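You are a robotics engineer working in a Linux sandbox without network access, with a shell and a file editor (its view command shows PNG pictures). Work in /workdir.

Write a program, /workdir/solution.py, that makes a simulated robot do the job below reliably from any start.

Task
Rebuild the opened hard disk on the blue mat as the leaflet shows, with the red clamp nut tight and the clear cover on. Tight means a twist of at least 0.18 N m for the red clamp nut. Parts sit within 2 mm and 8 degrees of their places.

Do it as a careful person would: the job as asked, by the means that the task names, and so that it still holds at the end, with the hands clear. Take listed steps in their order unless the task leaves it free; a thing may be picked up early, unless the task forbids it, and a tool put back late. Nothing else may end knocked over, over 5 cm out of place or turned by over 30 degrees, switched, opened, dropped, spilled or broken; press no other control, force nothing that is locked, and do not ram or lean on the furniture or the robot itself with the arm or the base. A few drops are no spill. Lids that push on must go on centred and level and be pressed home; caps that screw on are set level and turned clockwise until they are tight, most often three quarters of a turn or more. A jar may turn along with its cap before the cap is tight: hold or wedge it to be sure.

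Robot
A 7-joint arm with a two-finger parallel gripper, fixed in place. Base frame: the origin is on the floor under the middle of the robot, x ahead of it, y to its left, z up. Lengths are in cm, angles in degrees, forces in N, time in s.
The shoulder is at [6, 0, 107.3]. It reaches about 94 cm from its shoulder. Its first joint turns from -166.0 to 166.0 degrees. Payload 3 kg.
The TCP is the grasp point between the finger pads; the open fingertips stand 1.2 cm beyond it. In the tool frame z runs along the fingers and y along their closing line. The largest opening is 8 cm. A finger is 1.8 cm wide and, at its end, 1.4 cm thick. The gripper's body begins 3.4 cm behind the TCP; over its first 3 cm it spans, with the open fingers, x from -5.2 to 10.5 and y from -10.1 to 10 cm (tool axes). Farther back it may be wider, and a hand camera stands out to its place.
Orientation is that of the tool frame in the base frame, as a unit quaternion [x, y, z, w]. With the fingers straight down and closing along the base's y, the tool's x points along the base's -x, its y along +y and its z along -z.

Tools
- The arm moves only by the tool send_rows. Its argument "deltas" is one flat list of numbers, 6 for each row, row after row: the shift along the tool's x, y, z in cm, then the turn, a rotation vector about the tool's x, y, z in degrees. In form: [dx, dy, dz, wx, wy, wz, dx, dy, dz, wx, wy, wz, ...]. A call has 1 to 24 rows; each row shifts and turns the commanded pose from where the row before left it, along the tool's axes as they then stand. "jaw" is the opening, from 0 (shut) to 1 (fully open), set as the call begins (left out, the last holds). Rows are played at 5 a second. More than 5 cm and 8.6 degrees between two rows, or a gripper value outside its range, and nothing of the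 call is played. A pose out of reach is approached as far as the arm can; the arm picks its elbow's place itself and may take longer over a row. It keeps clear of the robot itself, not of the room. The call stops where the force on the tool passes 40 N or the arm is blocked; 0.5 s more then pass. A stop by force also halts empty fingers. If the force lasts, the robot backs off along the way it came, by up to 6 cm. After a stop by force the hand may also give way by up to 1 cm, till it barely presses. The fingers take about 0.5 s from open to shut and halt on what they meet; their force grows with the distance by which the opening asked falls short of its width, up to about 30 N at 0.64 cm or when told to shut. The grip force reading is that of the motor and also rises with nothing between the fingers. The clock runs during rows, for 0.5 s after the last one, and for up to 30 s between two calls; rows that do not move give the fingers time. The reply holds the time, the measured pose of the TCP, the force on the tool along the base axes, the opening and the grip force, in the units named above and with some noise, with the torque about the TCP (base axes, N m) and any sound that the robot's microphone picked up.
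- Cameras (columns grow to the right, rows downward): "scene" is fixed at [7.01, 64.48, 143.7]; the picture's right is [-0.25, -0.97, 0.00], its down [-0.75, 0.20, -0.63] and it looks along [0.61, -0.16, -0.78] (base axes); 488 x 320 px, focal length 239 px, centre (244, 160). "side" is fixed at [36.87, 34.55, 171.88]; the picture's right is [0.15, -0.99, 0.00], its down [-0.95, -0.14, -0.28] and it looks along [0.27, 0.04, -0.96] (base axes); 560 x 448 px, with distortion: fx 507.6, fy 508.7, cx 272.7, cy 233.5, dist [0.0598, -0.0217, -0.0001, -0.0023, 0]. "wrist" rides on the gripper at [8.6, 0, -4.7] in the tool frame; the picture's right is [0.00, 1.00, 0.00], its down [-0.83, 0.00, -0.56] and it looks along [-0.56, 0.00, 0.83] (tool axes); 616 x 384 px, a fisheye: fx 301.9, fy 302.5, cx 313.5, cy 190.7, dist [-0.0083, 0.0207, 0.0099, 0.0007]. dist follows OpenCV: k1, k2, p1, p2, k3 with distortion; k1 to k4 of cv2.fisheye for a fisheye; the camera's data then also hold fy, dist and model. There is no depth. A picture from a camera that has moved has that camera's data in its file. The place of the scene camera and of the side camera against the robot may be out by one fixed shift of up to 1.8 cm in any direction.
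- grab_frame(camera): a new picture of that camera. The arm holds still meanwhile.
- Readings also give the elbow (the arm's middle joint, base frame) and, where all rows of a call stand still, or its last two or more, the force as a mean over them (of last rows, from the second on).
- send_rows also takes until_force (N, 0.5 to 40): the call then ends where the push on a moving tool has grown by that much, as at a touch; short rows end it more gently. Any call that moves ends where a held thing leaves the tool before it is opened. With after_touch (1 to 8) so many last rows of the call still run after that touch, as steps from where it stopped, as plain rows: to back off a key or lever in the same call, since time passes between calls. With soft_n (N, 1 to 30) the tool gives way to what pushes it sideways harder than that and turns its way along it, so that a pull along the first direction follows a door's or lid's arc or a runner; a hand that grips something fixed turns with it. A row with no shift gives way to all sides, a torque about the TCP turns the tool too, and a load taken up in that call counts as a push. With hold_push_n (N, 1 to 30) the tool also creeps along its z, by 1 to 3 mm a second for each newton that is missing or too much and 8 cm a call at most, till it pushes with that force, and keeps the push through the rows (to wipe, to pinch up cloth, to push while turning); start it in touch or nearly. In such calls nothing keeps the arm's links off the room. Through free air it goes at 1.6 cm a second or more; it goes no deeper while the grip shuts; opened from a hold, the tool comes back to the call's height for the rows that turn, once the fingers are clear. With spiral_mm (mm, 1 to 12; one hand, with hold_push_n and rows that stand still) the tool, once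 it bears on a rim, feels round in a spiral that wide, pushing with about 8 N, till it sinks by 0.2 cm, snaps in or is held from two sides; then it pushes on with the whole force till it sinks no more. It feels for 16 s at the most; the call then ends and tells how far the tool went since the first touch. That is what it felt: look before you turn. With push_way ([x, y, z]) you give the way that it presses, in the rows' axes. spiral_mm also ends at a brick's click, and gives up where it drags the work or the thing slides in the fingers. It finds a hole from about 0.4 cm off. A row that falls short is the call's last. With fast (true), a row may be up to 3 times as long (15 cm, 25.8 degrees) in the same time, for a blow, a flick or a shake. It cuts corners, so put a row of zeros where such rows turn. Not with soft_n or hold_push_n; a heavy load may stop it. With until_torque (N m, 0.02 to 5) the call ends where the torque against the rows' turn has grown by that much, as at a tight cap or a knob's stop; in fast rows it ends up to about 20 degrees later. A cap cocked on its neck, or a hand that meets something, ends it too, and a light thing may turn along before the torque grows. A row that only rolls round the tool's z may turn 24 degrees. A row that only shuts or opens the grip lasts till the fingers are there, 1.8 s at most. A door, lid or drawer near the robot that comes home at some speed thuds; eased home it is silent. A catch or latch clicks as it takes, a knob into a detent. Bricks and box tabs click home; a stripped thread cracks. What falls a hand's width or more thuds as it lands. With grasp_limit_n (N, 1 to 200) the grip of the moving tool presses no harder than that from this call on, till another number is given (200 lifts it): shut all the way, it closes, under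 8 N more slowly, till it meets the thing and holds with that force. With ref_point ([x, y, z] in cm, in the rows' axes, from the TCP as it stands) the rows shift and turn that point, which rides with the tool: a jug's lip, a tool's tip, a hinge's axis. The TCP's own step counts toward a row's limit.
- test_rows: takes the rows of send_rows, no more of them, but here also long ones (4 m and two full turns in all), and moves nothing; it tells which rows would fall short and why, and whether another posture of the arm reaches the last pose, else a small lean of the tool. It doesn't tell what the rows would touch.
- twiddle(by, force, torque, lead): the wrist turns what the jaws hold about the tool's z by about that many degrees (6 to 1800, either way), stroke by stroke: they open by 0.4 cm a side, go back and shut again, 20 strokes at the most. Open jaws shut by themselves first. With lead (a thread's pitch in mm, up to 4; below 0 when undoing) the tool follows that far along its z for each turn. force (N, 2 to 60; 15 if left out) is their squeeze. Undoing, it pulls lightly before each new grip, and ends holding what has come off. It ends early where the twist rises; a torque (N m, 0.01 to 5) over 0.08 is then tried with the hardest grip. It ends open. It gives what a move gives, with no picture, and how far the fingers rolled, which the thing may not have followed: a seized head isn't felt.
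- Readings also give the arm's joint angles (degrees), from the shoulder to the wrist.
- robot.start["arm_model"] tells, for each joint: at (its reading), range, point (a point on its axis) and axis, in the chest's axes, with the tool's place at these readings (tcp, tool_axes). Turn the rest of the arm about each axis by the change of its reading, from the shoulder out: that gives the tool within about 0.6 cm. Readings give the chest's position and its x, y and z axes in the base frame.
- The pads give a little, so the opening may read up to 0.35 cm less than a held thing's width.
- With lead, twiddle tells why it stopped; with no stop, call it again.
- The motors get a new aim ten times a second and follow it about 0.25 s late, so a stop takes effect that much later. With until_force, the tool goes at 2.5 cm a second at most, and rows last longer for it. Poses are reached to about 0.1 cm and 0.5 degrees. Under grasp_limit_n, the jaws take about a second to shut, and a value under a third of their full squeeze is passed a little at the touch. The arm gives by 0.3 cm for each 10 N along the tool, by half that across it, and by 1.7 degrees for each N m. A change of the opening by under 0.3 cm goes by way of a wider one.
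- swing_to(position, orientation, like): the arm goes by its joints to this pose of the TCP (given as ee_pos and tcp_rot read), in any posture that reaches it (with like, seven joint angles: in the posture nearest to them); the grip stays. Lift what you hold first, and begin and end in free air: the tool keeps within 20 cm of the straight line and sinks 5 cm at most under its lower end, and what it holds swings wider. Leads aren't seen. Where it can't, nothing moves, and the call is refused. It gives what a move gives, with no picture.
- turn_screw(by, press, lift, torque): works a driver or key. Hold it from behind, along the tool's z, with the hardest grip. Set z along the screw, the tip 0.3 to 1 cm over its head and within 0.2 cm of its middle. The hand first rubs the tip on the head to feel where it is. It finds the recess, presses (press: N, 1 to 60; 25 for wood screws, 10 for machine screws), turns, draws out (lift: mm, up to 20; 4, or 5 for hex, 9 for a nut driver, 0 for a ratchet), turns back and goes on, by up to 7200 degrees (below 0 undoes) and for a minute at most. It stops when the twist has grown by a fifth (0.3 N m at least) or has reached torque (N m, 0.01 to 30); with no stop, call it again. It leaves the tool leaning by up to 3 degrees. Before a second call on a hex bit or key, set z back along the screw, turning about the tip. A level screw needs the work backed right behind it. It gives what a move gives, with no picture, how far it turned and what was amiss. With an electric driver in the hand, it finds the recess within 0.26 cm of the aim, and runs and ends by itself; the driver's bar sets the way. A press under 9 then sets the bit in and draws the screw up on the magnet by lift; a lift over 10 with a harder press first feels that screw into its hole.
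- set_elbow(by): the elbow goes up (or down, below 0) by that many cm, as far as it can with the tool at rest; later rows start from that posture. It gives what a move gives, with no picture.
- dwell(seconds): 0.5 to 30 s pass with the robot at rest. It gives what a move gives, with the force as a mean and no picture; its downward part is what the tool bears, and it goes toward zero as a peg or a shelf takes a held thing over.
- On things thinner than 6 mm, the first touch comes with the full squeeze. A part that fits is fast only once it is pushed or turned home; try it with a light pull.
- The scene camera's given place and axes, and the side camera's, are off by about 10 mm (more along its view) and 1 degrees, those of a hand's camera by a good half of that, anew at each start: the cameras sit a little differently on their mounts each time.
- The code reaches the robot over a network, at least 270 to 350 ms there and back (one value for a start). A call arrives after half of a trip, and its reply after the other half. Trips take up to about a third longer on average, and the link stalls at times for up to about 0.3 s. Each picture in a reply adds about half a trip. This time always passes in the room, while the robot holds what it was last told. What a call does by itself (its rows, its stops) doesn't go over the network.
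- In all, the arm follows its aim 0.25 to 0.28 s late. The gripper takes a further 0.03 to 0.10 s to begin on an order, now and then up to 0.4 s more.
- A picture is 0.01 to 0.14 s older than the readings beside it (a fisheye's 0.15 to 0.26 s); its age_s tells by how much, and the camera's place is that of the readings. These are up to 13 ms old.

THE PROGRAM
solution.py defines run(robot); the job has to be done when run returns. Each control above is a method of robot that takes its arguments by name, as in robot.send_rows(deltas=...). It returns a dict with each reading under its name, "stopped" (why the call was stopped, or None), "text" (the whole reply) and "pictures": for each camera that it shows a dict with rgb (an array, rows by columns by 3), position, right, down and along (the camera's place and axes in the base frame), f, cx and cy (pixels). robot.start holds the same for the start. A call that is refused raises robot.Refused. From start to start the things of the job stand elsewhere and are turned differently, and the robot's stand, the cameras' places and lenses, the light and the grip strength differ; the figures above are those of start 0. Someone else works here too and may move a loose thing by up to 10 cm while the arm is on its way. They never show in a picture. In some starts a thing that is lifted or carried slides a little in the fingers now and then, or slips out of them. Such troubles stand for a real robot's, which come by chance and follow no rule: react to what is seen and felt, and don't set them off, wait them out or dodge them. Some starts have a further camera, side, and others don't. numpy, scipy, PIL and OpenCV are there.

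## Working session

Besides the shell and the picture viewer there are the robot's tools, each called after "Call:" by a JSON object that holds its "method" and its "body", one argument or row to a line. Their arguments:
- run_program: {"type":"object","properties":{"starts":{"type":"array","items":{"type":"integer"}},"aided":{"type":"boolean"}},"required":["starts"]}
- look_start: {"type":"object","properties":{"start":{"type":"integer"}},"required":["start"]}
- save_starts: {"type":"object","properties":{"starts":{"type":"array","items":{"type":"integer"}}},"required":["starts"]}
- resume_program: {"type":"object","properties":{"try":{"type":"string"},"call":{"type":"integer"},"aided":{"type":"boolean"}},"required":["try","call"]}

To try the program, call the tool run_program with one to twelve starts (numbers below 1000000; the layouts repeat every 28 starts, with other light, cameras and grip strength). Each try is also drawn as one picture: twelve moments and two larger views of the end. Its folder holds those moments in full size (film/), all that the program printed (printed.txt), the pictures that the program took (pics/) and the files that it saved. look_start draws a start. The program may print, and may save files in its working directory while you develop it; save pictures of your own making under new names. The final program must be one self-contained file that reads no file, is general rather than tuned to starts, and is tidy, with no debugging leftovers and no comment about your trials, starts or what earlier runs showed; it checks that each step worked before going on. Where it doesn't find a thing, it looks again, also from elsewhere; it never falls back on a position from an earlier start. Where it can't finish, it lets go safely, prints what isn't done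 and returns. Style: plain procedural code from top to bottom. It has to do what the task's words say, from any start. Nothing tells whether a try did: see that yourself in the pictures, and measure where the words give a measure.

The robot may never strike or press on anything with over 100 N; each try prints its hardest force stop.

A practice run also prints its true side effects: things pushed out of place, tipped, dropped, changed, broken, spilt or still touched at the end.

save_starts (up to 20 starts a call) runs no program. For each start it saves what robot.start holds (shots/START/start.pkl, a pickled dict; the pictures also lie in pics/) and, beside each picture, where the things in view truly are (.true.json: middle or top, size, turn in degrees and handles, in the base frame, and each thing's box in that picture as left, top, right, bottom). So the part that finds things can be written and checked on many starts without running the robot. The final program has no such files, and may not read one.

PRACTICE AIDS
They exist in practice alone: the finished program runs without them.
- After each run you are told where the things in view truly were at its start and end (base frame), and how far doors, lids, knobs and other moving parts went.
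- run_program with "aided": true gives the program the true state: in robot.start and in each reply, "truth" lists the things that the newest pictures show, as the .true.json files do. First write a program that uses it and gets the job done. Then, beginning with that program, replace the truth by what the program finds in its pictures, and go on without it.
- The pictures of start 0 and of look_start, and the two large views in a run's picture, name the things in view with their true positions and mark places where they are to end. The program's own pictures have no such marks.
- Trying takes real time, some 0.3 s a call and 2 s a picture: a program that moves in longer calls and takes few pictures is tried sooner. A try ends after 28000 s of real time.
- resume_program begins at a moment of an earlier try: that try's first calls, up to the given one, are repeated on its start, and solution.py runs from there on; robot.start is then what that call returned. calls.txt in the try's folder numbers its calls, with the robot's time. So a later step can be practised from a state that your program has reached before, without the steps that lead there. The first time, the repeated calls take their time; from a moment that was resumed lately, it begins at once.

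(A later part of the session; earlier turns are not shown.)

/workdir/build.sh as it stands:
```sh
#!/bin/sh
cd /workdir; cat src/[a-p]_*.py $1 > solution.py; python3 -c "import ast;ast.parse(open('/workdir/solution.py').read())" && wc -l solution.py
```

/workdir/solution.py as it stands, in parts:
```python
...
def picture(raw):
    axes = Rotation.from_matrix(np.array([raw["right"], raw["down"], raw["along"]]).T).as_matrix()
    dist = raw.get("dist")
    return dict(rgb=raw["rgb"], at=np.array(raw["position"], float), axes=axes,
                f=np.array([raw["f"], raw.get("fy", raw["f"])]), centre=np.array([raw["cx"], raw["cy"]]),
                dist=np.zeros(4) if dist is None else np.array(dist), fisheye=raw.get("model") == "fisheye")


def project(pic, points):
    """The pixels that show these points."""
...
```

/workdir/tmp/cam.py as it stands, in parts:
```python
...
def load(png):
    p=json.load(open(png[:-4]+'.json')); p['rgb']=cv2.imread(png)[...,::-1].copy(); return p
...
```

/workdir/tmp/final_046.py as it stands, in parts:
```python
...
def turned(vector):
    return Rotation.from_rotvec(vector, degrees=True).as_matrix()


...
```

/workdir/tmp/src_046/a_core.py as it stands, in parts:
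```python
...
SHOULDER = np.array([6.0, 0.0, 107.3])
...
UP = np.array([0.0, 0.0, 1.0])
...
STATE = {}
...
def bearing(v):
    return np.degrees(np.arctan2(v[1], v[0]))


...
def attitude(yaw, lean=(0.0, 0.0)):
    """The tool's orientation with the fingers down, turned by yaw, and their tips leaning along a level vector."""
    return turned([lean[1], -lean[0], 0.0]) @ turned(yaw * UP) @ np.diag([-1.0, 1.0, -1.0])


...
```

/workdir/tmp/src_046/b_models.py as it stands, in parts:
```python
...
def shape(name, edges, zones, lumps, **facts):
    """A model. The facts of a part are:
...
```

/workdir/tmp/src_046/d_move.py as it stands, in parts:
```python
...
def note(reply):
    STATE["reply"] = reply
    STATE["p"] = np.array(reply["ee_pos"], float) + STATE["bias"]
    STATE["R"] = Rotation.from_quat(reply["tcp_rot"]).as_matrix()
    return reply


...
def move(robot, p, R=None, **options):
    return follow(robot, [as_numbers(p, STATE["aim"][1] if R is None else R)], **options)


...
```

```bash
cd /workdir && python3 - <<'E'
import pickle,numpy as np,glob,json,os
s=pickle.load(open('shots/455/start.pkl','rb'))
print({k:v for k,v in s.items() if k not in('pictures','arm_model')})
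print(s['arm_model'])
for i in range(28):
    s=pickle.load(open(f'shots/{i}/start.pkl','rb'))
    P=s['pictures']
    print(i,s['ee_pos'],s['joint angles'],'scene',P['scene']['position'],'side',P['side']['position'] if 'side' in P else None)
E
ls -d runs/*start7 runs/*start35 runs/*start63 2>/dev/null; for d in runs/*; do n=${d##*start}; n=${n%%_*}; [ $((n % 28)) -eq 7 ] && echo $d $(ls $d/pics | grep -c side) $(tail -1 $d/printed.txt | cut -c1-80); done
```

```text
{'stopped': None, 'text': 'clock: 0.0\nee_pos: [-14.47, 36.49, 110.89]\ntcp_rot: [0.0, 1.0, 0.0, 0.0]\nforce: [-0.8, 0.0, -1.1]\nft_torque: [0.0, 0.0, 0.0]\nfinger_gap: 8.0\ngrip_force: 0.0\njoint angles: [55.2, -43.8, 52.7, 135.7, 34.4, 77.1, 90.0]\nelbow: [-9.89, -11.39, 133.88]\nchest position: [-0.01, -0.01, 107.29]\nchest axes: [[1.0, -0.0004, 0.0], [0.0004, 1.0, 0.0], [0.0, 0.0, 1.0]]', 'clock': 0.0, 'ee_pos': [-14.47, 36.49, 110.89], 'tcp_rot': [0.0, 1.0, 0.0, 0.0], 'force': [-0.8, 0.0, -1.1], 'ft_torque': [0.0, 0.0, 0.0], 'finger_gap': 8.0, 'grip_force': 0.0, 'joint angles': [55.2, -43.8, 52.7, 135.7, 34.4, 77.1, 90.0], 'elbow': [-9.89, -11.39, 133.88], 'chest position': [-0.01, -0.01, 107.29], 'chest axes': [[1.0, -0.0004, 0.0], [0.0004, 1.0, 0.0], [0.0, 0.0, 1.0]]}
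{'at': [55.22, -43.82, 52.74, 135.71, 34.44, 77.06, 90.01], 'range': [[-164.0, 164.0], [-99.0, 99.0], [-164.0, 164.0], [6.0, 174.0], [-164.0, 164.0], [-33.0, 179.0], [-209.0, 119.0]], 'point': [[6.0, 0.0, 0.0], [6.0, 0.0, 0.0], [-6.48, -17.97, 22.8], [-9.82, -11.27, 26.26], [-14.48, 27.68, 24.3], [-14.48, 27.68, 24.3], [-14.48, 36.48, 13.6]], 'axis': [[0.0, 0.0, 1.0], [-0.8214, 0.5704, 0.0], [-0.3949, -0.5688, 0.7215], [-0.8248, -0.1264, -0.5511], [0.0001, 0.9747, -0.2236], [-1.0, 0.0001, 0.0], [0.0, 0.0003, -1.0]], 'slides': [False, False, False, False, False, False, False], 'tcp': [-14.48, 36.49, 3.6], 'tool_axes': [[-1.0, 0.0003, 0.0], [0.0003, 1.0, 0.0003], [0.0, 0.0003, -1.0]]}
0 [40.54, 23.43, 100.09] [34.1, -17.0, 0.0, 148.3, 0.0, 48.7, 34.1] scene [  7.01  64.48 143.7 ] side [ 36.87  34.55 171.88]
1 [47.73, 5.63, 103.51] [7.2, -19.4, 0.5, 145.0, 0.2, 54.4, 7.6] scene [ 39.62  63.41 143.39] side [ 42.77  26.58 173.69]
2 [43.58, -4.04, 100.11] [-5.2, -24.5, -1.0, 155.0, -0.6, 49.5, -5.8] scene [  7.21 -63.2  128.59] side [ 29.75  11.65 168.39]
3 [10.92, 45.28, 102.5] [74.7, -12.7, 8.9, 139.9, 2.5, 52.7, 81.9] scene [ 38.92  63.99 127.3 ] side [ 39.73  26.19 176.95]
4 [34.7, 43.92, 103.17] [56.8, -1.4, 0.1, 126.3, 0.0, 55.1, 56.8] scene [ 20.82 -63.07 143.84] side [ 49.88  20.16 173.57]
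5 [11.0, 48.55, 103.12] [72.1, -7.6, 11.8, 133.4, 1.9, 54.0, 82.7] scene [ 22.65 -62.38 144.35] side [ 41.87  28.43 177.88]
6 [36.8, 42.19, 108.3] [53.5, -4.8, 0.4, 122.4, 0.0, 62.4, 53.9] scene [  6.7   48.49 127.86] side [ 52.51  -6.78 175.07]
7 [10.92, 51.6, 106.23] [76.9, -4.5, 7.5, 125.1, 0.7, 59.3, 84.1] scene [ 41.58 -47.1  130.09] side [ 23.76  49.11 172.01]
8 [38.94, 6.93, 105.59] [20.3, -38.1, -8.0, 156.2, -5.6, 61.8, 16.6] scene [ 23.27  49.16 143.32] side [ 33.22  31.69 177.28]
9 [23.53, 31.78, 102.3] [60.2, -29.6, 0.9, 155.6, 0.6, 54.0, 60.7] scene [  5.73  63.3  127.51] side [ 56.79  27.58 170.39]
10 [42.04, -24.25, 104.13] [12.4, -24.5, -44.2, 141.5, -19.9, 58.1, -18.3] scene [  7.31  63.11 144.83] side [ 56.3  -26.6  169.59]
11 [11.21, 54.0, 105.53] [84.3, 0.0, 0.2, 121.0, 0.1, 58.9, 84.4] scene [ 40.76 -62.59 144.14] side [ 43.25   6.41 175.31]
12 [41.77, 31.74, 102.55] [41.5, -8.6, 0.1, 135.6, 0.0, 53.0, 41.6] scene [  6.97  65.27 143.62] side [ 61.54  40.19 173.37]
13 [23.17, 40.02, 104.35] [66.6, -17.5, 0.2, 141.9, 0.1, 55.6, 66.7] scene [ 40.13  63.68 143.23] side [ 43.34  12.   173.96]
14 [34.07, 34.77, 107.19] [52.3, -17.3, -1.1, 137.2, -0.4, 60.0, 51.4] scene [  5.42 -61.71 146.2 ] side [ 62.91  -0.87 171.03]
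15 [26.89, 33.58, 102.33] [57.1, -23.2, 1.0, 150.2, 0.5, 52.9, 57.7] scene [ 39.48 -47.38 144.31] side [ 39.17  17.3  173.11]
16 [35.44, 42.97, 100.52] [53.7, 0.0, 1.9, 128.9, 0.0, 51.1, 55.6] scene [ 22.03 -46.92 129.06] side [ 66.34   7.65 170.12]
17 [36.89, 25.39, 108.02] [38.9, -26.3, 0.5, 144.1, 0.2, 62.3, 39.2] scene [ 41.89 -47.87 144.58] side [ 59.91  -3.65 171.63]
18 [47.5, 26.67, 107.26] [32.7, -9.2, 0.0, 128.9, 0.0, 60.3, 32.7] scene [  7.62  49.75 128.25] side [ 33.    41.72 174.38]
19 [40.38, 26.88, 101.94] [37.7, -15.3, 0.4, 143.6, 0.1, 51.7, 38.0] scene [ 38.77 -62.9  144.02] side [ 36.18  24.6  174.48]
20 [22.95, 49.86, 109.97] [70.1, -4.8, 1.0, 119.9, 0.1, 64.9, 71.1] scene [ 22.45 -62.06 144.82] side [ 57.24   5.02 168.98]
21 [37.18, 10.46, 108.01] [37.2, -42.5, -16.7, 154.2, -12.2, 67.6, 29.4] scene [ 21.93  63.39 143.37] side [ 13.35  56.04 170.78]
22 [16.71, 50.8, 100.77] [77.6, -0.6, 0.5, 129.2, 0.0, 51.4, 78.1] scene [ 41.04 -47.33 144.61] side [ 21.72  45.43 167.63]
23 [21.55, 45.22, 99.99] [70.9, -6.5, 0.1, 137.5, 0.0, 49.0, 71.0] scene [ 40.95 -62.8  143.98] side [ 47.39  25.88 175.8 ]
24 [39.29, 31.09, 100.37] [42.8, -10.6, 0.2, 141.4, 0.1, 49.3, 43.0] scene [ 41.07 -47.61 144.24] side [ 65.42  32.6  179.36]
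25 [41.92, 32.75, 106.89] [42.2, -10.2, 0.1, 130.6, 0.0, 59.7, 42.3] scene [ 21.5  -47.23 144.53] side [ 59.9   20.29 173.8 ]
26 [39.13, 27.59, 100.38] [39.7, -14.8, 0.0, 145.7, 0.0, 49.1, 39.8] scene [ 24.64  64.24 128.43] side [ 55.16  10.54 171.83]
27 [18.98, 47.34, 107.24] [74.5, -9.6, 0.2, 129.4, 0.0, 60.2, 74.7] scene [ 22.12  62.98 127.65] side [ 33.48  29.04 175.14]
runs/009_start35
runs/010_start63
runs/009_start35 0 real 21.40169596672058 17.7
runs/010_start63 0 real 332 164.8
runs/018_start147 0 real 1185 clock 811.2
runs/019_start175 0 real 1354 clock 771.9
runs/034_start259 0 real 1125 clock 775.4
runs/035_start287 0 real 2873 clock 2080.0
runs/038_start343 0 real 1642 clock 1071.0
runs/046_start455 2 Not fitted: orange ramp, platter, spacer ring, platter, spacer ring, platter, rels: cannot access 'runs/009_start35/pics': No such file or directory
ls: cannot access 'runs/010_start63/pics': No such file or directory
ls: cannot access 'runs/018_start147/pics': No such file or directory
ls: cannot access 'runs/019_start175/pics': No such file or directory
ls: cannot access 'runs/034_start259/pics': No such file or directory
ls: cannot access 'runs/035_start287/pics': No such file or directory
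ls: cannot access 'runs/038_start343/pics': No such file or directory
```

```bash
cd /workdir && python3 - <<'E'
import cv2,numpy as np
a=cv2.imread('runs/046_start455/pics/000_scene.png');b=cv2.imread('runs/046_start455/pics/000_side.png');c=cv2.imread('runs/046_start455/pics/000_wrist.png')
a=cv2.resize(a,None,fx=1.4,fy=1.4)
top=np.hstack([a,b]); bot=np.zeros((384,top.shape[1],3),np.uint8); bot[:,:616]=c; bot[:,616:1232]=cv2.imread('runs/046_start455/pics/009_wrist.png')
cv2.imwrite('tmp/m2.png',np.vstack([top,bot]))
E
```

```text
(no output)
```

View /workdir/tmp/m2.png

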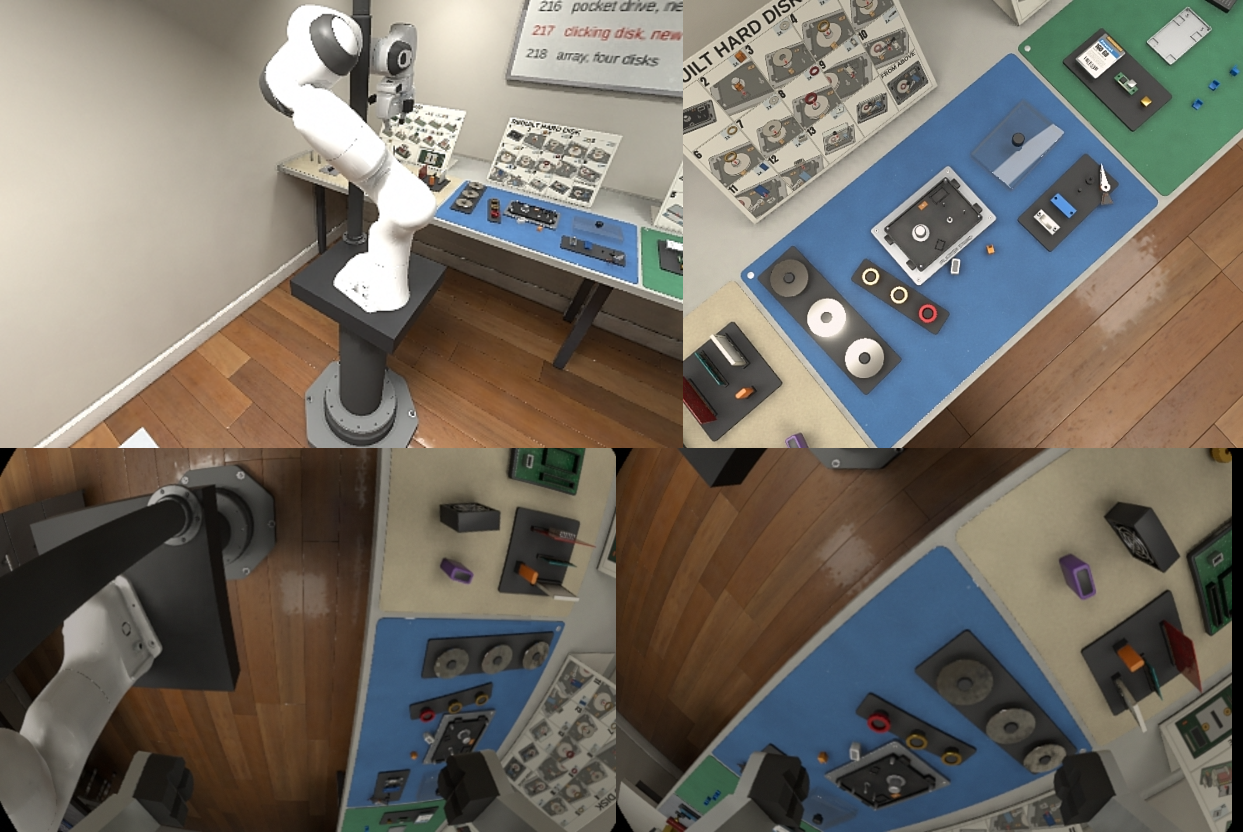

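Call:
{"method": "save_starts", "body": {
  "starts": [1015,1043,1071,1099,1127,1155,1183,1211,1239,1267,1029,1057,1085,1113,1141,1030,1058,1086,1114,1142]
}}

```text
shots/1015: start.pkl, pics/000_scene.true.json, pics/000_wrist.true.json, pics/000_side.true.json
shots/1043: start.pkl, pics/000_scene.true.json, pics/000_wrist.true.json, pics/000_side.true.json
shots/1071: start.pkl, pics/000_scene.true.json, pics/000_wrist.true.json, pics/000_side.true.json
shots/1099: start.pkl, pics/000_scene.true.json, pics/000_wrist.true.json, pics/000_side.true.json
shots/1127: start.pkl, pics/000_scene.true.json, pics/000_wrist.true.json, pics/000_side.true.json
shots/1155: start.pkl, pics/000_scene.true.json, pics/000_wrist.true.json, pics/000_side.true.json
shots/1183: start.pkl, pics/000_scene.true.json, pics/000_wrist.true.json, pics/000_side.true.json
shots/1211: start.pkl, pics/000_scene.true.json, pics/000_wrist.true.json, pics/000_side.true.json
shots/1239: start.pkl, pics/000_scene.true.json, pics/000_wrist.true.json, pics/000_side.true.json
shots/1267: start.pkl, pics/000_scene.true.json, pics/000_wrist.true.json, pics/000_side.true.json
shots/1029: start.pkl, pics/000_scene.true.json, pics/000_wrist.true.json, pics/000_side.true.json
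shots/1057: start.pkl, pics/000_scene.true.json, pics/000_wrist.true.json, pics/000_side.true.json
shots/1085: start.pkl, pics/000_scene.true.json, pics/000_wrist.true.json, pics/000_side.true.json
shots/1113: start.pkl, pics/000_scene.true.json, pics/000_wrist.true.json, pics/000_side.true.json
shots/1141: start.pkl, pics/000_scene.true.json, pics/000_wrist.true.json, pics/000_side.true.json
shots/1030: start.pkl, pics/000_scene.true.json, pics/000_wrist.true.json, pics/000_side.true.json
shots/1058: start.pkl, pics/000_scene.true.json, pics/000_wrist.true.json, pics/000_side.true.json
shots/1086: start.pkl, pics/000_scene.true.json, pics/000_wrist.true.json, pics/000_side.true.json
shots/1114: start.pkl, pics/000_scene.true.json, pics/000_wrist.true.json, pics/000_side.true.json
shots/1142: start.pkl, pics/000_scene.true.json, pics/000_wrist.true.json, pics/000_side.true.json
```

```bash
cd /workdir && ls runs | sed 's/.*start//; s/_.*//' | sort -u | wc -l; df -h . | tail -1; python3 - <<'E'
import pickle,numpy as np,glob,json,os,sys
sys.path.insert(0,'.')
import solution as S
from scipy.optimize import least_squares
s=pickle.load(open('shots/455/start.pkl','rb'))
P={k:S.picture(v) for k,v in s['pictures'].items()}
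r=least_squares(lambda x:np.r_[S.project(P['scene'],x)-np.array([354,239])/1.4,S.project(P['wrist'],x)-np.array([174,515-448])],[-5,15,75])
print(r.x,r.fun)
for d in sorted(glob.glob('shots/1???')):
    s=pickle.load(open(d+'/start.pkl','rb'))
    P=s['pictures']
    print(d,int(d[6:])%28,s['ee_pos'],s['joint angles'],'scene',P['scene']['position'],'side',P['side']['position'] if 'side' in P else None)
E
```

```text
153
/dev/vda        252G  4.9G   77G   6% /
[-16.59988064  16.88936634  75.14642735] [-1.89326902 -0.28449241  0.36270883  0.43065761]
shots/1015 7 [-5.39, 45.76, 100.72] [44.0, -16.0, 58.9, 137.7, 17.4, 52.0, 91.0] scene [ 22.11 -46.72 145.88] side [ 39.62  45.11 171.75]
shots/1029 21 [2.39, 38.97, 110.57] [64.3, -33.0, 27.2, 142.0, 15.5, 68.7, 81.8] scene [ 39.27 -47.5  128.22] side [ 13.89  42.51 170.58]
shots/1030 22 [34.29, 40.45, 107.24] [54.9, -9.1, 0.1, 128.8, 0.0, 60.3, 55.0] scene [  6.98  48.94 127.83] side [ 55.08   9.93 166.51]
shots/1043 7 [18.36, 34.66, 101.53] [70.3, -27.9, 0.1, 155.4, 0.0, 52.5, 70.4] scene [  6.15  49.76 127.17] side [ 23.01  48.49 171.82]
shots/1057 21 [24.46, 47.23, 100.05] [68.1, -1.9, 0.5, 131.9, 0.0, 49.9, 68.6] scene [ 38.64 -48.34 143.75] side [ 39.73  29.58 166.04]
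shots/1058 22 [8.53, 54.34, 100.75] [86.9, 3.5, 0.5, 124.2, 0.0, 52.4, 87.4] scene [ 38.82 -47.71 144.18] side [ 32.58  23.74 209.67]
shots/1071 7 [22.27, 48.17, 106.98] [70.1, -6.5, 1.2, 126.3, 0.2, 60.2, 71.3] scene [ 39.56  65.13 142.98] side [ 32.38  50.55 172.72]
shots/1085 21 [40.72, 12.37, 105.89] [18.3, -31.2, 1.2, 151.2, 0.7, 60.1, 19.0] scene [  7.01  64.27 143.74] side [ 15.54  33.   168.01]
shots/1086 22 [29.08, 47.52, 103.33] [62.3, -1.0, 1.8, 125.5, 0.0, 55.4, 64.1] scene [ 40.1   63.62 127.26] side [ 44.03  28.5  171.55]
shots/1099 7 [-16.2, 44.37, 105.35] [110.1, -7.7, 6.4, 130.1, 1.0, 57.5, 115.9] scene [ 38.55  64.37 143.36] side [  7.43  41.93 176.18]
shots/1113 21 [30.02, 38.09, 101.76] [57.1, -12.7, 0.6, 141.3, 0.2, 51.4, 57.6] scene [  6.86  64.14 127.67] side [  6.01  46.91 198.83]
shots/1114 22 [21.55, 43.6, 101.72] [69.7, -10.6, 0.7, 139.1, 0.2, 51.5, 70.3] scene [ 39.27 -47.48 128.25] side [ 42.28  13.26 167.11]
shots/1127 7 [5.33, 39.3, 108.05] [66.2, -30.0, 22.7, 144.8, 12.4, 63.8, 80.5] scene [ 40.4  -47.14 144.63] side [ 51.04  41.05 168.63]
shots/1141 21 [1.95, 37.62, 103.71] [66.2, -31.5, 29.0, 151.3, 17.4, 58.1, 82.1] scene [ 21.84 -62.45 144.16] side [ 23.87  39.41 171.04]
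shots/1142 22 [42.15, 28.07, 109.52] [36.4, -16.5, 1.3, 133.0, 0.4, 63.6, 37.5] scene [  6.9   63.33 128.14] side [ 47.91  26.   171.44]
shots/1155 7 [-13.33, 35.32, 110.88] [55.9, -46.9, 51.0, 138.0, 35.4, 78.5, 88.0] scene [ 22.16 -46.71 145.96] side [ 15.97  42.85 182.2 ]
shots/1183 7 [-3.16, 46.5, 110.74] [51.4, -20.7, 45.2, 128.4, 15.8, 67.3, 88.5] scene [ 22.23 -47.33 144.33] side [ 36.45  40.29 172.21]
shots/1211 7 [39.23, 28.76, 102.12] [40.7, -14.9, 0.2, 142.9, 0.1, 52.0, 40.9] scene [  6.39  64.49 143.31] side [ 37.41  38.53 171.72]
shots/1239 7 [17.34, 46.96, 108.16] [76.0, -11.4, 0.4, 129.9, 0.1, 61.5, 76.4] scene [ 41.41 -47.11 145.5 ] side [ 37.95  49.42 172.39]
shots/1267 7 [19.11, 32.91, 108.65] [67.6, -35.7, 0.6, 150.2, 0.4, 65.5, 67.9] scene [ 20.92 -47.36 144.6 ] side [ 35.37  46.83 172.09]
```

```bash
cd /workdir && cat > src/x_probe.py <<'E'

def run(robot):
    STATE.clear()
    STATE.update({"bias": np.zeros(3), "camera error": np.zeros(6), "gain": np.ones(3, np.float32), "loose": [], "fitted": [], "failed": []})
    note(robot.start)
    STATE["aim"] = STATE["p"], STATE["R"]
    print(robot.start["text"])
    R = STATE["R"]
    for d in ([10, 0, 0], [0, 10, 0], [0, 0, -10], [-10, 0, 0], [0, -10, 0], [0, 0, 10]):
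        print(d, robot.test_rows(deltas=np.r_[R.T @ d, 0, 0, 0].tolist())["text"][:400])
    for spot in ([30, 60, 99], [10, 50, 105], STATE["p"]):
        spot = np.array(spot, float)
        turn = bearing(spot - SHOULDER)
        try:
            r = robot.swing_to(position=spot.tolist(), orientation=Rotation.from_matrix(attitude(turn)).as_quat().tolist(), like=[turn, 15, 0, 115, 0, 50, 0])
            print(r["text"]); break
        except robot.Refused as e:
            print("refused", spot, e)
E
./build.sh "src/x_debug.py src/x_probe.py"
```

```text
1697 solution.py
```

Call:
{"method": "resume_program", "body": {
  "try": "046_start455",
  "call": 2
}}

```text
start 455: the program ran to its end; ended at 8 s after 9 calls; force stops 0; side effects: none; picture: runs/049_start455/film.png
truly, at the start (base frame, cm): platter middle [6.6, 78.9, 77.3], turned 3.0 degrees; spacer ring middle [17.2, 69.9, 77.2], turned 16.0 degrees; platter middle [7.1, 69.5, 77.3], turned 3.0 degrees; spacer ring middle [18.8, 64.2, 77.2], turned 16.0 degrees; platter middle [7.7, 60.0, 77.3], turned 3.0 degrees; orange head ramp middle [36.1, 59.9, 75.9], turned 63.0 degrees; silver magnet yoke middle [46.7, 56.9, 77.1], turned 3.0 degrees; head stack middle [59.3, 55.3, 76.5], turned -125.0 degrees; blue magnet yoke middle [50.9, 57.1, 76.9], turned 3.0 degrees; white air filter middle [29.4, 61.7, 76.0], turned 41.0 degrees; clear service cover middle [52.7, 71.2, 77.3], turned -174.0 degrees; red clamp nut middle [20.4, 58.6, 77.4], turned 16.0 degrees; black fan middle [-17.0, 56.5, 78.2], turned 10.0 degrees; purple cache battery middle [-9.0, 56.5, 77.3], turned -12.0 degrees; thumb nut middle [-32.5, 55.0, 76.2], turned 0.0 degrees
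truly, at the end (base frame, cm): platter middle [6.6, 78.9, 77.3], turned 3.0 degrees; spacer ring middle [17.2, 69.9, 77.2], turned 16.0 degrees; platter middle [7.1, 69.5, 77.3], turned 3.0 degrees; spacer ring middle [18.8, 64.2, 77.2], turned 16.0 degrees; platter middle [7.7, 60.0, 77.3], turned 3.0 degrees; orange head ramp middle [36.1, 59.9, 75.9], turned 63.0 degrees; silver magnet yoke middle [46.7, 56.9, 77.1], turned 3.0 degrees; head stack middle [59.3, 55.3, 76.5], turned -125.0 degrees; blue magnet yoke middle [50.9, 57.1, 76.9], turned 3.0 degrees; white air filter middle [29.4, 61.7, 76.0], turned 41.0 degrees; clear service cover middle [52.7, 71.2, 77.3], turned -174.0 degrees; red clamp nut middle [20.4, 58.6, 77.4], turned 16.0 degrees; purple cache battery middle [-9.0, 56.5, 77.3], turned -12.0 degrees; black fan middle [-17.0, 56.5, 78.2], turned 10.0 degrees; orange boot stick middle [-10.1, 68.4, 78.2], turned 0.0 degrees; platter board middle [7.1, 69.5, 76.4], turned 3.0 degrees
clock: 4.8
ee_pos: [0.99, 48.35, 100.81]
tcp_rot: [-0.424, 0.904, -0.053, -0.027]
force: [0.1, -0.1, 0.6]
ft_torque: [0.05, 0.01, -0.01]
finger_gap: 8.0
grip_force: 0.1
joint angles: [-5.6, -81.1, 74.1, 123.5, 69.1, 103.3, -2.7]
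elbow: [-23.61, 10.77, 114.64]
out of reach, approached as far as the arm can: row 4 (row 4: the arm would meet the robot's body; short by 0.9 cm and 2.0 degrees)
joints allow a turn about the tool's z of: [120.0, 0.0]
chest position: [-0.01, -0.01, 107.29]
chest axes: [[1.0, -0.0001, 0.0001], [0.0001, 1.0, 0.0001], [-0.0001, -0.0001, 1.0]]
[10, 0, 0] would fall short: row 1 (row 1: the arm would meet the robot's body; short by 10.0 cm and 0.0 degrees; another posture of the arm reaches the last pose)
[0, 10, 0] would fall short: row 1 (row 1: the arm would meet the robot's body; short by 10.0 cm and 0.0 degrees; another posture of the arm reaches the last pose)
[0, 0, -10] every row is in reach
[-10, 0, 0] every row is in reach
[0, -10, 0] would fall short: row 1 (row 1: the arm would meet the robot's body; short by 7.5 cm and 0.0 degrees; another posture of the arm reaches the last pose)
[0, 0, 10] would fall short: row 1 (row 1: the arm would meet the robot's body; short by 8.9 cm and 0.0 degrees; another posture of the arm reaches the last pose)
refused [30. 60. 99.] it found no way there; nothing moved
refused [ 10.  50. 105.] it found no way there; nothing moved
refused [  0.99  48.35 100.81] it found no way there; nothing moved
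```

Call:
{"method": "resume_program", "body": {
  "try": "046_start455",
  "call": 1
}}

```text
start 455: the program ran to its end; ended at 6 s after 9 calls; force stops 0; side effects: none; picture: runs/050_start455/film.png
truly, at the start (base frame, cm): platter middle [6.6, 78.9, 77.3], turned 3.0 degrees; spacer ring middle [17.2, 69.9, 77.2], turned 16.0 degrees; platter middle [7.1, 69.5, 77.3], turned 3.0 degrees; spacer ring middle [18.8, 64.2, 77.2], turned 16.0 degrees; platter middle [7.7, 60.0, 77.3], turned 3.0 degrees; orange head ramp middle [36.1, 59.9, 75.9], turned 63.0 degrees; silver magnet yoke middle [46.7, 56.9, 77.1], turned 3.0 degrees; head stack middle [59.3, 55.3, 76.5], turned -125.0 degrees; blue magnet yoke middle [50.9, 57.1, 76.9], turned 3.0 degrees; white air filter middle [29.4, 61.7, 76.0], turned 41.0 degrees; clear service cover middle [52.7, 71.2, 77.3], turned -174.0 degrees; red clamp nut middle [20.4, 58.6, 77.4], turned 16.0 degrees; black fan middle [-17.0, 56.5, 78.2], turned 10.0 degrees; purple cache battery middle [-9.0, 56.5, 77.3], turned -12.0 degrees; thumb nut middle [-32.5, 55.0, 76.2], turned 0.0 degrees
truly, at the end (base frame, cm): platter middle [6.6, 78.9, 77.3], turned 3.0 degrees; spacer ring middle [17.2, 69.9, 77.2], turned 16.0 degrees; platter middle [7.1, 69.5, 77.3], turned 3.0 degrees; spacer ring middle [18.8, 64.2, 77.2], turned 16.0 degrees; platter middle [7.7, 60.0, 77.3], turned 3.0 degrees; orange head ramp middle [36.1, 59.9, 75.9], turned 63.0 degrees; silver magnet yoke middle [46.7, 56.9, 77.1], turned 3.0 degrees; head stack middle [59.3, 55.3, 76.5], turned -125.0 degrees; blue magnet yoke middle [50.9, 57.1, 76.9], turned 3.0 degrees; white air filter middle [29.4,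 61.7, 76.0], turned 41.0 degrees; clear service cover middle [52.7, 71.2, 77.3], turned -174.0 degrees; red clamp nut middle [20.4, 58.6, 77.4], turned 16.0 degrees; purple cache battery middle [-9.0, 56.5, 77.3], turned -12.0 degrees; black fan middle [-17.0, 56.5, 78.2], turned 10.0 degrees; orange boot stick middle [-10.1, 68.4, 78.2], turned 0.0 degrees; thumb nut middle [-32.5, 55.0, 76.2], turned 0.0 degrees
clock: 2.9
ee_pos: [-7.51, 41.76, 106.33]
tcp_rot: [-0.197, 0.98, -0.024, -0.006]
force: [0.2, 0.0, 0.2]
ft_torque: [0.03, 0.03, -0.01]
finger_gap: 8.0
grip_force: 0.1
joint angles: [11.1, -84.8, 63.7, 130.4, 66.7, 108.5, 33.2]
elbow: [-25.71, 1.17, 114.04]
out of reach, approached as far as the arm can: row 4 (row 4: the arm would meet the robot's body; short by 3.2 cm and 8.0 degrees)
joints allow a turn about the tool's z of: [90.0, 0.0]
chest position: [-0.01, -0.01, 107.29]
chest axes: [[1.0, -0.0001, 0.0], [0.0001, 1.0, 0.0], [0.0, 0.0, 1.0]]
[10, 0, 0] would fall short: row 1 (row 1: the arm would meet the robot's body; short by 5.6 cm and 0.0 degrees; another posture of the arm reaches the last pose)
[0, 10, 0] every row is in reach
[0, 0, -10] every row is in reach
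[-10, 0, 0] every row is in reach
[0, -10, 0] every row is in reach
[0, 0, 10] every row is in reach
refused [30. 60. 99.] it found no way there; nothing moved
refused [ 10.  50. 105.] it found no way there; nothing moved
refused [ -7.51  41.76 106.33] it found no way there; nothing moved
```

```bash
cd /workdir && python3 - <<'E'
import cv2,numpy as np
ids=[1015,1099,1155,1183,1141,1029,7,0,10]
ims=[]
for i in ids:
    a=cv2.imread(f'shots/{i}/pics/000_scene.png'); cv2.putText(a,str(i),(5,20),0,0.7,(0,0,255),2); ims.append(a)
cv2.imwrite('tmp/m2.png',np.vstack([np.hstack(ims[i:i+3]) for i in range(0,9,3)]))
E
```

```text
(no output)
```

View /workdir/tmp/m2.png

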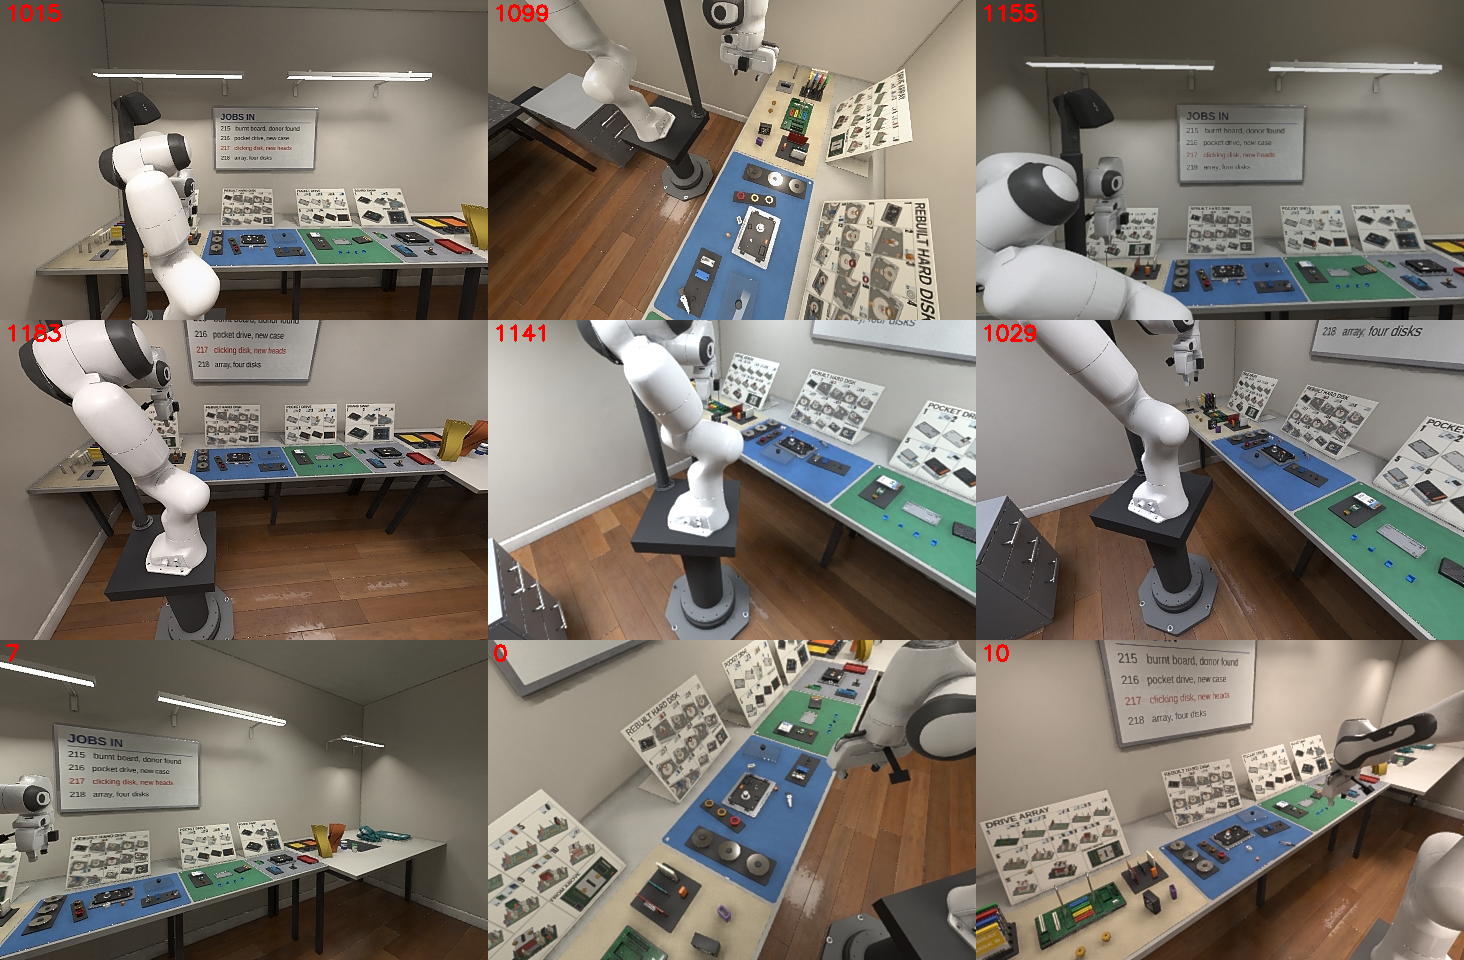

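```bash
cd /workdir && cat > src/x_probe.py <<'E'

def brief(r):
    print(r["ee_pos"], r["joint angles"], r["elbow"], r["force"], r["stopped"], [l for l in r["text"].split("\n") if "reach" in l or "allow" in l])
def run(robot):
    STATE.clear()
    STATE.update({"bias": np.zeros(3), "camera error": np.zeros(6), "gain": np.ones(3, np.float32), "loose": [], "fitted": [], "failed": []})
    note(robot.start)
    STATE["aim"] = STATE["p"], STATE["R"]
    brief(robot.start)
    R = STATE["R"]
    for d in ([1, 0, 0], [0, 1, 0], [1, 1, 0]):
        print(d, robot.test_rows(deltas=np.r_[R.T @ d, 0, 0, 0].tolist() * 24)["text"][:300])
    for spot in ([30, 50, 105], [10, 50, 105], STATE["p"]):
        spot = np.array(spot, float)
        turn = bearing(spot - SHOULDER)
        try:
            r = robot.swing_to(position=spot.tolist(), orientation=Rotation.from_matrix(attitude(turn)).as_quat().tolist(), like=[turn, 15, 0, 115, 0, 50, 0])
            print("swung", spot); brief(r); break
        except robot.Refused as e:
            print("refused", spot, e)
E
./build.sh "src/x_debug.py src/x_probe.py"
```

```text
1699 solution.py
```

Call:
{"method": "resume_program", "body": {
  "try": "046_start455",
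  "call": 0
}}

```text
refused: call: 1 to 471 in that try
```

Call:
{"method": "run_program", "body": {
  "starts": [455,1155],
  "aided": true
}}

```text
start 455: the program ran to its end; ended at 2 s after 6 calls; force stops 0; side effects: none; picture: runs/051_start455/film.png
truly, at the start (base frame, cm): platter middle [6.6, 78.9, 77.3], turned 3.0 degrees; spacer ring middle [17.2, 69.9, 77.2], turned 16.0 degrees; platter middle [7.1, 69.5, 77.3], turned 3.0 degrees; spacer ring middle [18.8, 64.2, 77.2], turned 16.0 degrees; platter middle [7.7, 60.0, 77.3], turned 3.0 degrees; orange head ramp middle [36.1, 59.9, 75.9], turned 63.0 degrees; silver magnet yoke middle [46.7, 56.9, 77.1], turned 3.0 degrees; head stack middle [59.3, 55.3, 76.5], turned -125.0 degrees; blue magnet yoke middle [50.9, 57.1, 76.9], turned 3.0 degrees; white air filter middle [29.4, 61.7, 76.0], turned 41.0 degrees; clear service cover middle [52.7, 71.2, 77.3], turned -174.0 degrees; red clamp nut middle [20.4, 58.6, 77.4], turned 16.0 degrees; black fan middle [-17.0, 56.5, 78.2], turned 10.0 degrees; purple cache battery middle [-9.0, 56.5, 77.3], turned -12.0 degrees; thumb nut middle [-32.5, 55.0, 76.2], turned 0.0 degrees
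truly, at the end (base frame, cm): platter middle [6.6, 78.9, 77.3], turned 3.0 degrees; spacer ring middle [17.2, 69.9, 77.2], turned 16.0 degrees; platter middle [7.1, 69.5, 77.3], turned 3.0 degrees; spacer ring middle [18.8, 64.2, 77.2], turned 16.0 degrees; platter middle [7.7, 60.0, 77.3], turned 3.0 degrees; orange head ramp middle [36.1, 59.9, 75.9], turned 63.0 degrees; silver magnet yoke middle [46.7, 56.9, 77.1], turned 3.0 degrees; head stack middle [59.3, 55.3, 76.5], turned -125.0 degrees; blue magnet yoke middle [50.9, 57.1, 76.9], turned 3.0 degrees; white air filter middle [29.4, 61.7, 76.0], turned 41.0 degrees; clear service cover middle [52.7, 71.2, 77.3], turned -174.0 degrees; red clamp nut middle [20.4, 58.6, 77.4], turned 16.0 degrees; black fan middle [-17.0, 56.5, 78.2], turned 10.0 degrees; purple cache battery middle [-9.0, 56.5, 77.3], turned -12.0 degrees; thumb nut middle [-32.5, 55.0, 76.2], turned 0.0 degrees
[-14.47, 36.49, 110.89] [55.2, -43.8, 52.7, 135.7, 34.4, 77.1, 90.0] [-9.89, -11.39, 133.88] [-0.8, 0.0, -1.1] None []
[1, 0, 0] would fall short: row 10, 11, 12, 13, 14, 15, 16, 17, 18, 19, 20, 21, 22, 23, 24 (row 10: the arm would meet the robot's body; short by 1.0 cm and 0.0 degrees; another posture of the arm reaches the last pose)
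[0, 1, 0] would fall short: row 19, 20, 21, 22, 23, 24 (row 19: the arm would meet the robot's body; short by 0.6 cm and 0.0 degrees; another posture of the arm reaches the last pose)
[1, 1, 0] would fall short: row 14, 15, 16, 17, 18, 19, 20, 21, 22, 23, 24 (row 14: the arm would meet the robot's body; short by 0.4 cm and 0.0 degrees; another posture of the arm reaches the last pose)
refused [ 30.  50. 105.] it found no way there; nothing moved
refused [ 10.  50. 105.] it found no way there; nothing moved
refused [-14.47  36.49 110.89] it found no way there; nothing moved

start 1155: the program ran to its end; ended at 2 s after 6 calls; force stops 0; side effects: none; picture: runs/051_start1155/film.png
truly, at the start (base frame, cm): platter middle [6.6, 78.9, 77.3], turned 3.0 degrees; spacer ring middle [17.2, 69.9, 77.2], turned 16.0 degrees; platter middle [7.1, 69.5, 77.3], turned 3.0 degrees; spacer ring middle [18.8, 64.2, 77.2], turned 16.0 degrees; platter middle [7.7, 60.0, 77.3], turned 3.0 degrees; orange head ramp middle [36.1, 59.9, 75.9], turned 63.0 degrees; silver magnet yoke middle [46.7, 56.9, 77.1], turned 3.0 degrees; head stack middle [59.3, 55.3, 76.5], turned -125.0 degrees; blue magnet yoke middle [50.9, 57.1, 76.9], turned 3.0 degrees; white air filter middle [29.4, 61.7, 76.0], turned 41.0 degrees; clear service cover middle [52.7, 71.2, 77.3], turned -174.0 degrees; red clamp nut middle [20.4, 58.6, 77.4], turned 16.0 degrees; black fan middle [-17.0, 56.5, 78.2], turned 10.0 degrees; purple cache battery middle [-9.0, 56.5, 77.3], turned -12.0 degrees; thumb nut middle [-32.5, 55.0, 76.2], turned 0.0 degrees
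truly, at the end (base frame, cm): platter middle [6.6, 78.9, 77.3], turned 3.0 degrees; spacer ring middle [17.2, 69.9, 77.2], turned 16.0 degrees; platter middle [7.1, 69.5, 77.3], turned 3.0 degrees; spacer ring middle [18.8, 64.2, 77.2], turned 16.0 degrees; platter middle [7.7, 60.0, 77.3], turned 3.0 degrees; orange head ramp middle [36.1, 59.9, 75.9], turned 63.0 degrees; silver magnet yoke middle [46.7, 56.9, 77.1], turned 3.0 degrees; head stack middle [59.3, 55.3, 76.5], turned -125.0 degrees; blue magnet yoke middle [50.9, 57.1, 76.9], turned 3.0 degrees; white air filter middle [29.4, 61.7, 76.0], turned 41.0 degrees; clear service cover middle [52.7, 71.2, 77.3], turned -174.0 degrees; red clamp nut middle [20.4, 58.6, 77.4], turned 16.0 degrees; black fan middle [-17.0, 56.5, 78.2], turned 10.0 degrees; purple cache battery middle [-9.0, 56.5, 77.3], turned -12.0 degrees; thumb nut middle [-32.5, 55.0, 76.2], turned 0.0 degrees
[-13.33, 35.32, 110.88] [55.9, -46.9, 51.0, 138.0, 35.4, 78.5, 88.0] [-10.15, -12.65, 132.81] [0.8, -0.9, 0.3] None []
[1, 0, 0] would fall short: row 9, 10, 11, 12, 13, 14, 15, 16, 17, 18, 19, 20, 21, 22, 23, 24 (row 9: the arm would meet the robot's body; short by 1.0 cm and 0.0 degrees; another posture of the arm reaches the last pose)
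[0, 1, 0] would fall short: row 20, 21, 22, 23, 24 (row 20: the arm would meet the robot's body; short by 0.6 cm and 0.0 degrees; another posture of the arm reaches the last pose)
[1, 1, 0] would fall short: row 7, 15, 16, 17, 18, 19, 20, 21, 22, 23, 24 (row 7: the arm would meet the robot's body; short by 1.4 cm and 0.0 degrees; another posture of the arm reaches the last pose)
refused [ 30.  50. 105.] it found no way there; nothing moved
refused [ 10.  50. 105.] it found no way there; nothing moved
refused [-13.33  35.32 110.88] it found no way there; nothing moved
```

```bash
cd /workdir && python3 - <<'E'
import pickle,numpy as np,sys
sys.path.insert(0,'tmp')
import final_046 as S
from scipy.optimize import least_squares
def cam(i,c='scene'): return S.picture(pickle.load(open(f'shots/{i}/start.pkl','rb'))['pictures'][c])
obs=[(cam(1099),(210,113)),(cam(1141),(173,168)),(cam(1183),(142,204)),(cam(455),(354/1.4,239/1.4)),(cam(455,'wrist'),(174,67))]
r=least_squares(lambda x:np.concatenate([S.project(c,x)-uv for c,uv in obs]),[-5,15,75]); print('foot',r.x,np.round(r.fun))
for i,uv in ((1015,(130,93)),(1015,(160,118)),(1155,(89,87)),(1155,(138,121))):
    c=cam(i); q=least_squares(lambda x:S.project(c,np.array([x[0],r.x[1],x[1]]))-uv,[-10,150]); print('head',q.x)
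c=cam(455)
for uv in ((20,447),(150,352),(290,250)):
    q=least_squares(lambda x:S.project(c,np.array([x[0],x[1],0]))-np.array(uv)/1.4,[-80,0]); print('wall',q.x)
c=cam(1141)
for uv in ((60,210),(130,180)):
    q=least_squares(lambda x:S.project(c,np.array([x[0],x[1],0]))-np.array(uv),[-80,0]); print('wall21',q.x)
s=pickle.load(open('shots/455/start.pkl','rb')); arm=s['arm_model']
def pose_at(j,pt=None,n=7):
    p,R=np.array(arm['tcp'] if pt is None else pt),np.array(arm['tool_axes']).T
    for point,axis,ch in list(zip(arm['point'],arm['axis'],np.subtract(j,arm['at'])))[:n][::-1]:
        T=S.turned(ch*np.array(axis)); p,R=point+T@(p-point),T@R
    return p+[0,0,107.3],R
for j in ([34.1,-17,0,148.3,0,48.7,34.1],[11.1,-84.8,63.7,130.4,66.7,108.5,33.2],[75,-44,53,118,34,90,90],[115,-44,53,118,34,90,90],[140,-45,30,90,0,90,0],[140,-45,30,60,0,90,0],[60,-45,0,60,0,90,0],[60,-45,0,90,0,90,0]):
    p,R=pose_at(j); print(j,p.round(1),R[:,2].round(2),'elbow',pose_at(j,arm['point'][3],3)[0].round(1),'wrist',pose_at(j,arm['point'][4],4)[0].round(1))
E
```

```text
foot [-16.56296365  16.79159168  74.5172463 ] [-5. -2. -5. -3.  6.  2. -2.  1.  2. -0.]
head [-12.62220052 160.48323441]
head [ -3.44761237 152.56148622]
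head [-14.33640098 159.17111716]
head [ -2.39597667 150.604561  ]
wall [-99.57025828 -89.80980972]
wall [-100.93535743  -37.26976345]
wall [-103.35967874   65.53721438]
wall21 [-121.72223533   45.82077505]
wall21 [-83.34792143  80.19648344]
[34.1, -17, 0, 148.3, 0, 48.7, 34.1] [ 40.6  23.4 100.1] [ 0. -0. -1.] elbow [  4.9  -0.8 139.9] wrist [ 33.3  18.5 120.8]
[11.1, -84.8, 63.7, 130.4, 66.7, 108.5, 33.2] [ -7.5  41.8 106.3] [-0.   -0.05 -1.  ] elbow [-26.    1.3 113.8] wrist [-12.4  35.5 127.4]
[75, -44, 53, 118, 34, 90, 90] [-32.9  22.9 121.1] [-0.02  0.02 -1.  ] elbow [ -5.1 -16.1 133.5] wrist [-28.1  14.8 141.5]
[115, -44, 53, 118, 34, 90, 90] [-38.5  -7.5 121.1] [-0.03  0.01 -1.  ] elbow [  7.8 -19.4 133.5] wrist [-29.6 -10.6 141.5]
[140, -45, 30, 90, 0, 90, 0] [-27.5  -8.1 154.8] [-0.54  0.45 -0.71] elbow [ 16.6 -14.3 134.7] wrist [ -9.3 -17.6 164. ]
[140, -45, 30, 60, 0, 90, 0] [-13.7 -19.6 172.6] [-0.86  0.4  -0.31] elbow [ 16.6 -14.3 134.7] wrist [  7.8 -25.9 171.2]
[60, -45, 0, 60, 0, 90, 0] [  9.9   6.7 177.8] [ 0.48  0.84 -0.26] elbow [ -2.3 -14.3 135.5] wrist [ -1.3 -12.6 174.7]
[60, -45, 0, 90, 0, 90, 0] [ 18.8  22.2 160. ] [ 0.35  0.61 -0.71] elbow [ -2.3 -14.3 135.5] wrist [  8.4   4.2 168.5]
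```

```bash
cd /workdir && cat > src/x_probe.py <<'E'

def brief(r):
    print(r["ee_pos"], r["joint angles"], r["elbow"], r["force"], r["stopped"], [l[-90:] for l in r["text"].split("\n") if "reach" in l])
def pose_at(arm, joints):
    p, R = np.array(arm["tcp"]), np.array(arm["tool_axes"]).T
    for point, axis, change in list(zip(arm["point"], arm["axis"], np.subtract(joints, arm["at"])))[::-1]:
        turn = turned(change * np.array(axis))
        p, R = point + turn @ (p - point), turn @ R
    return p + SHOULDER[2] * UP, R
def swing(robot, j):
    p, R = pose_at(robot.start["arm_model"], j)
    try:
        r = note(robot.swing_to(position=p.tolist(), orientation=Rotation.from_matrix(R).as_quat().tolist(), like=[float(x) for x in j]))
        STATE["aim"] = STATE["p"], STATE["R"]
        print("swung", j, r["clock"]); brief(r); return True
    except robot.Refused as e:
        print("refused", j, e)
def run(robot):
    STATE.clear()
    STATE.update({"bias": np.zeros(3), "camera error": np.zeros(6), "gain": np.ones(3, np.float32), "loose": [], "fitted": [], "failed": []})
    note(robot.start)
    STATE["aim"] = STATE["p"], STATE["R"]
    brief(robot.start)
    R = STATE["R"]
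    for d in ([-1, 0, 0], [0, 0, 2], [-1, 0, 1], [-1, -0.5, 0.5]):
        print(d, robot.test_rows(deltas=np.r_[R.T @ d, 0, 0, 0].tolist() * 24)["text"][-150:])
    if not swing(robot, [115, -44, 53, 118, 34, 90, 90]):
        if not swing(robot, [75, -44, 53, 118, 34, 90, 90]):
            move(robot, STATE["p"] + (-20, -3, 5), step=1.5); brief(STATE["reply"])
        swing(robot, [115, -44, 53, 118, 34, 90, 90])
    for j in ([140, -45, 30, 60, 0, 90, 0], [45, -45, 0, 60, 0, 90, 0], [45, -15, 0, 135, 0, 60, 0]):
        swing(robot, j)
E
./build.sh "src/x_debug.py src/x_probe.py"
```

```text
1711 solution.py
```

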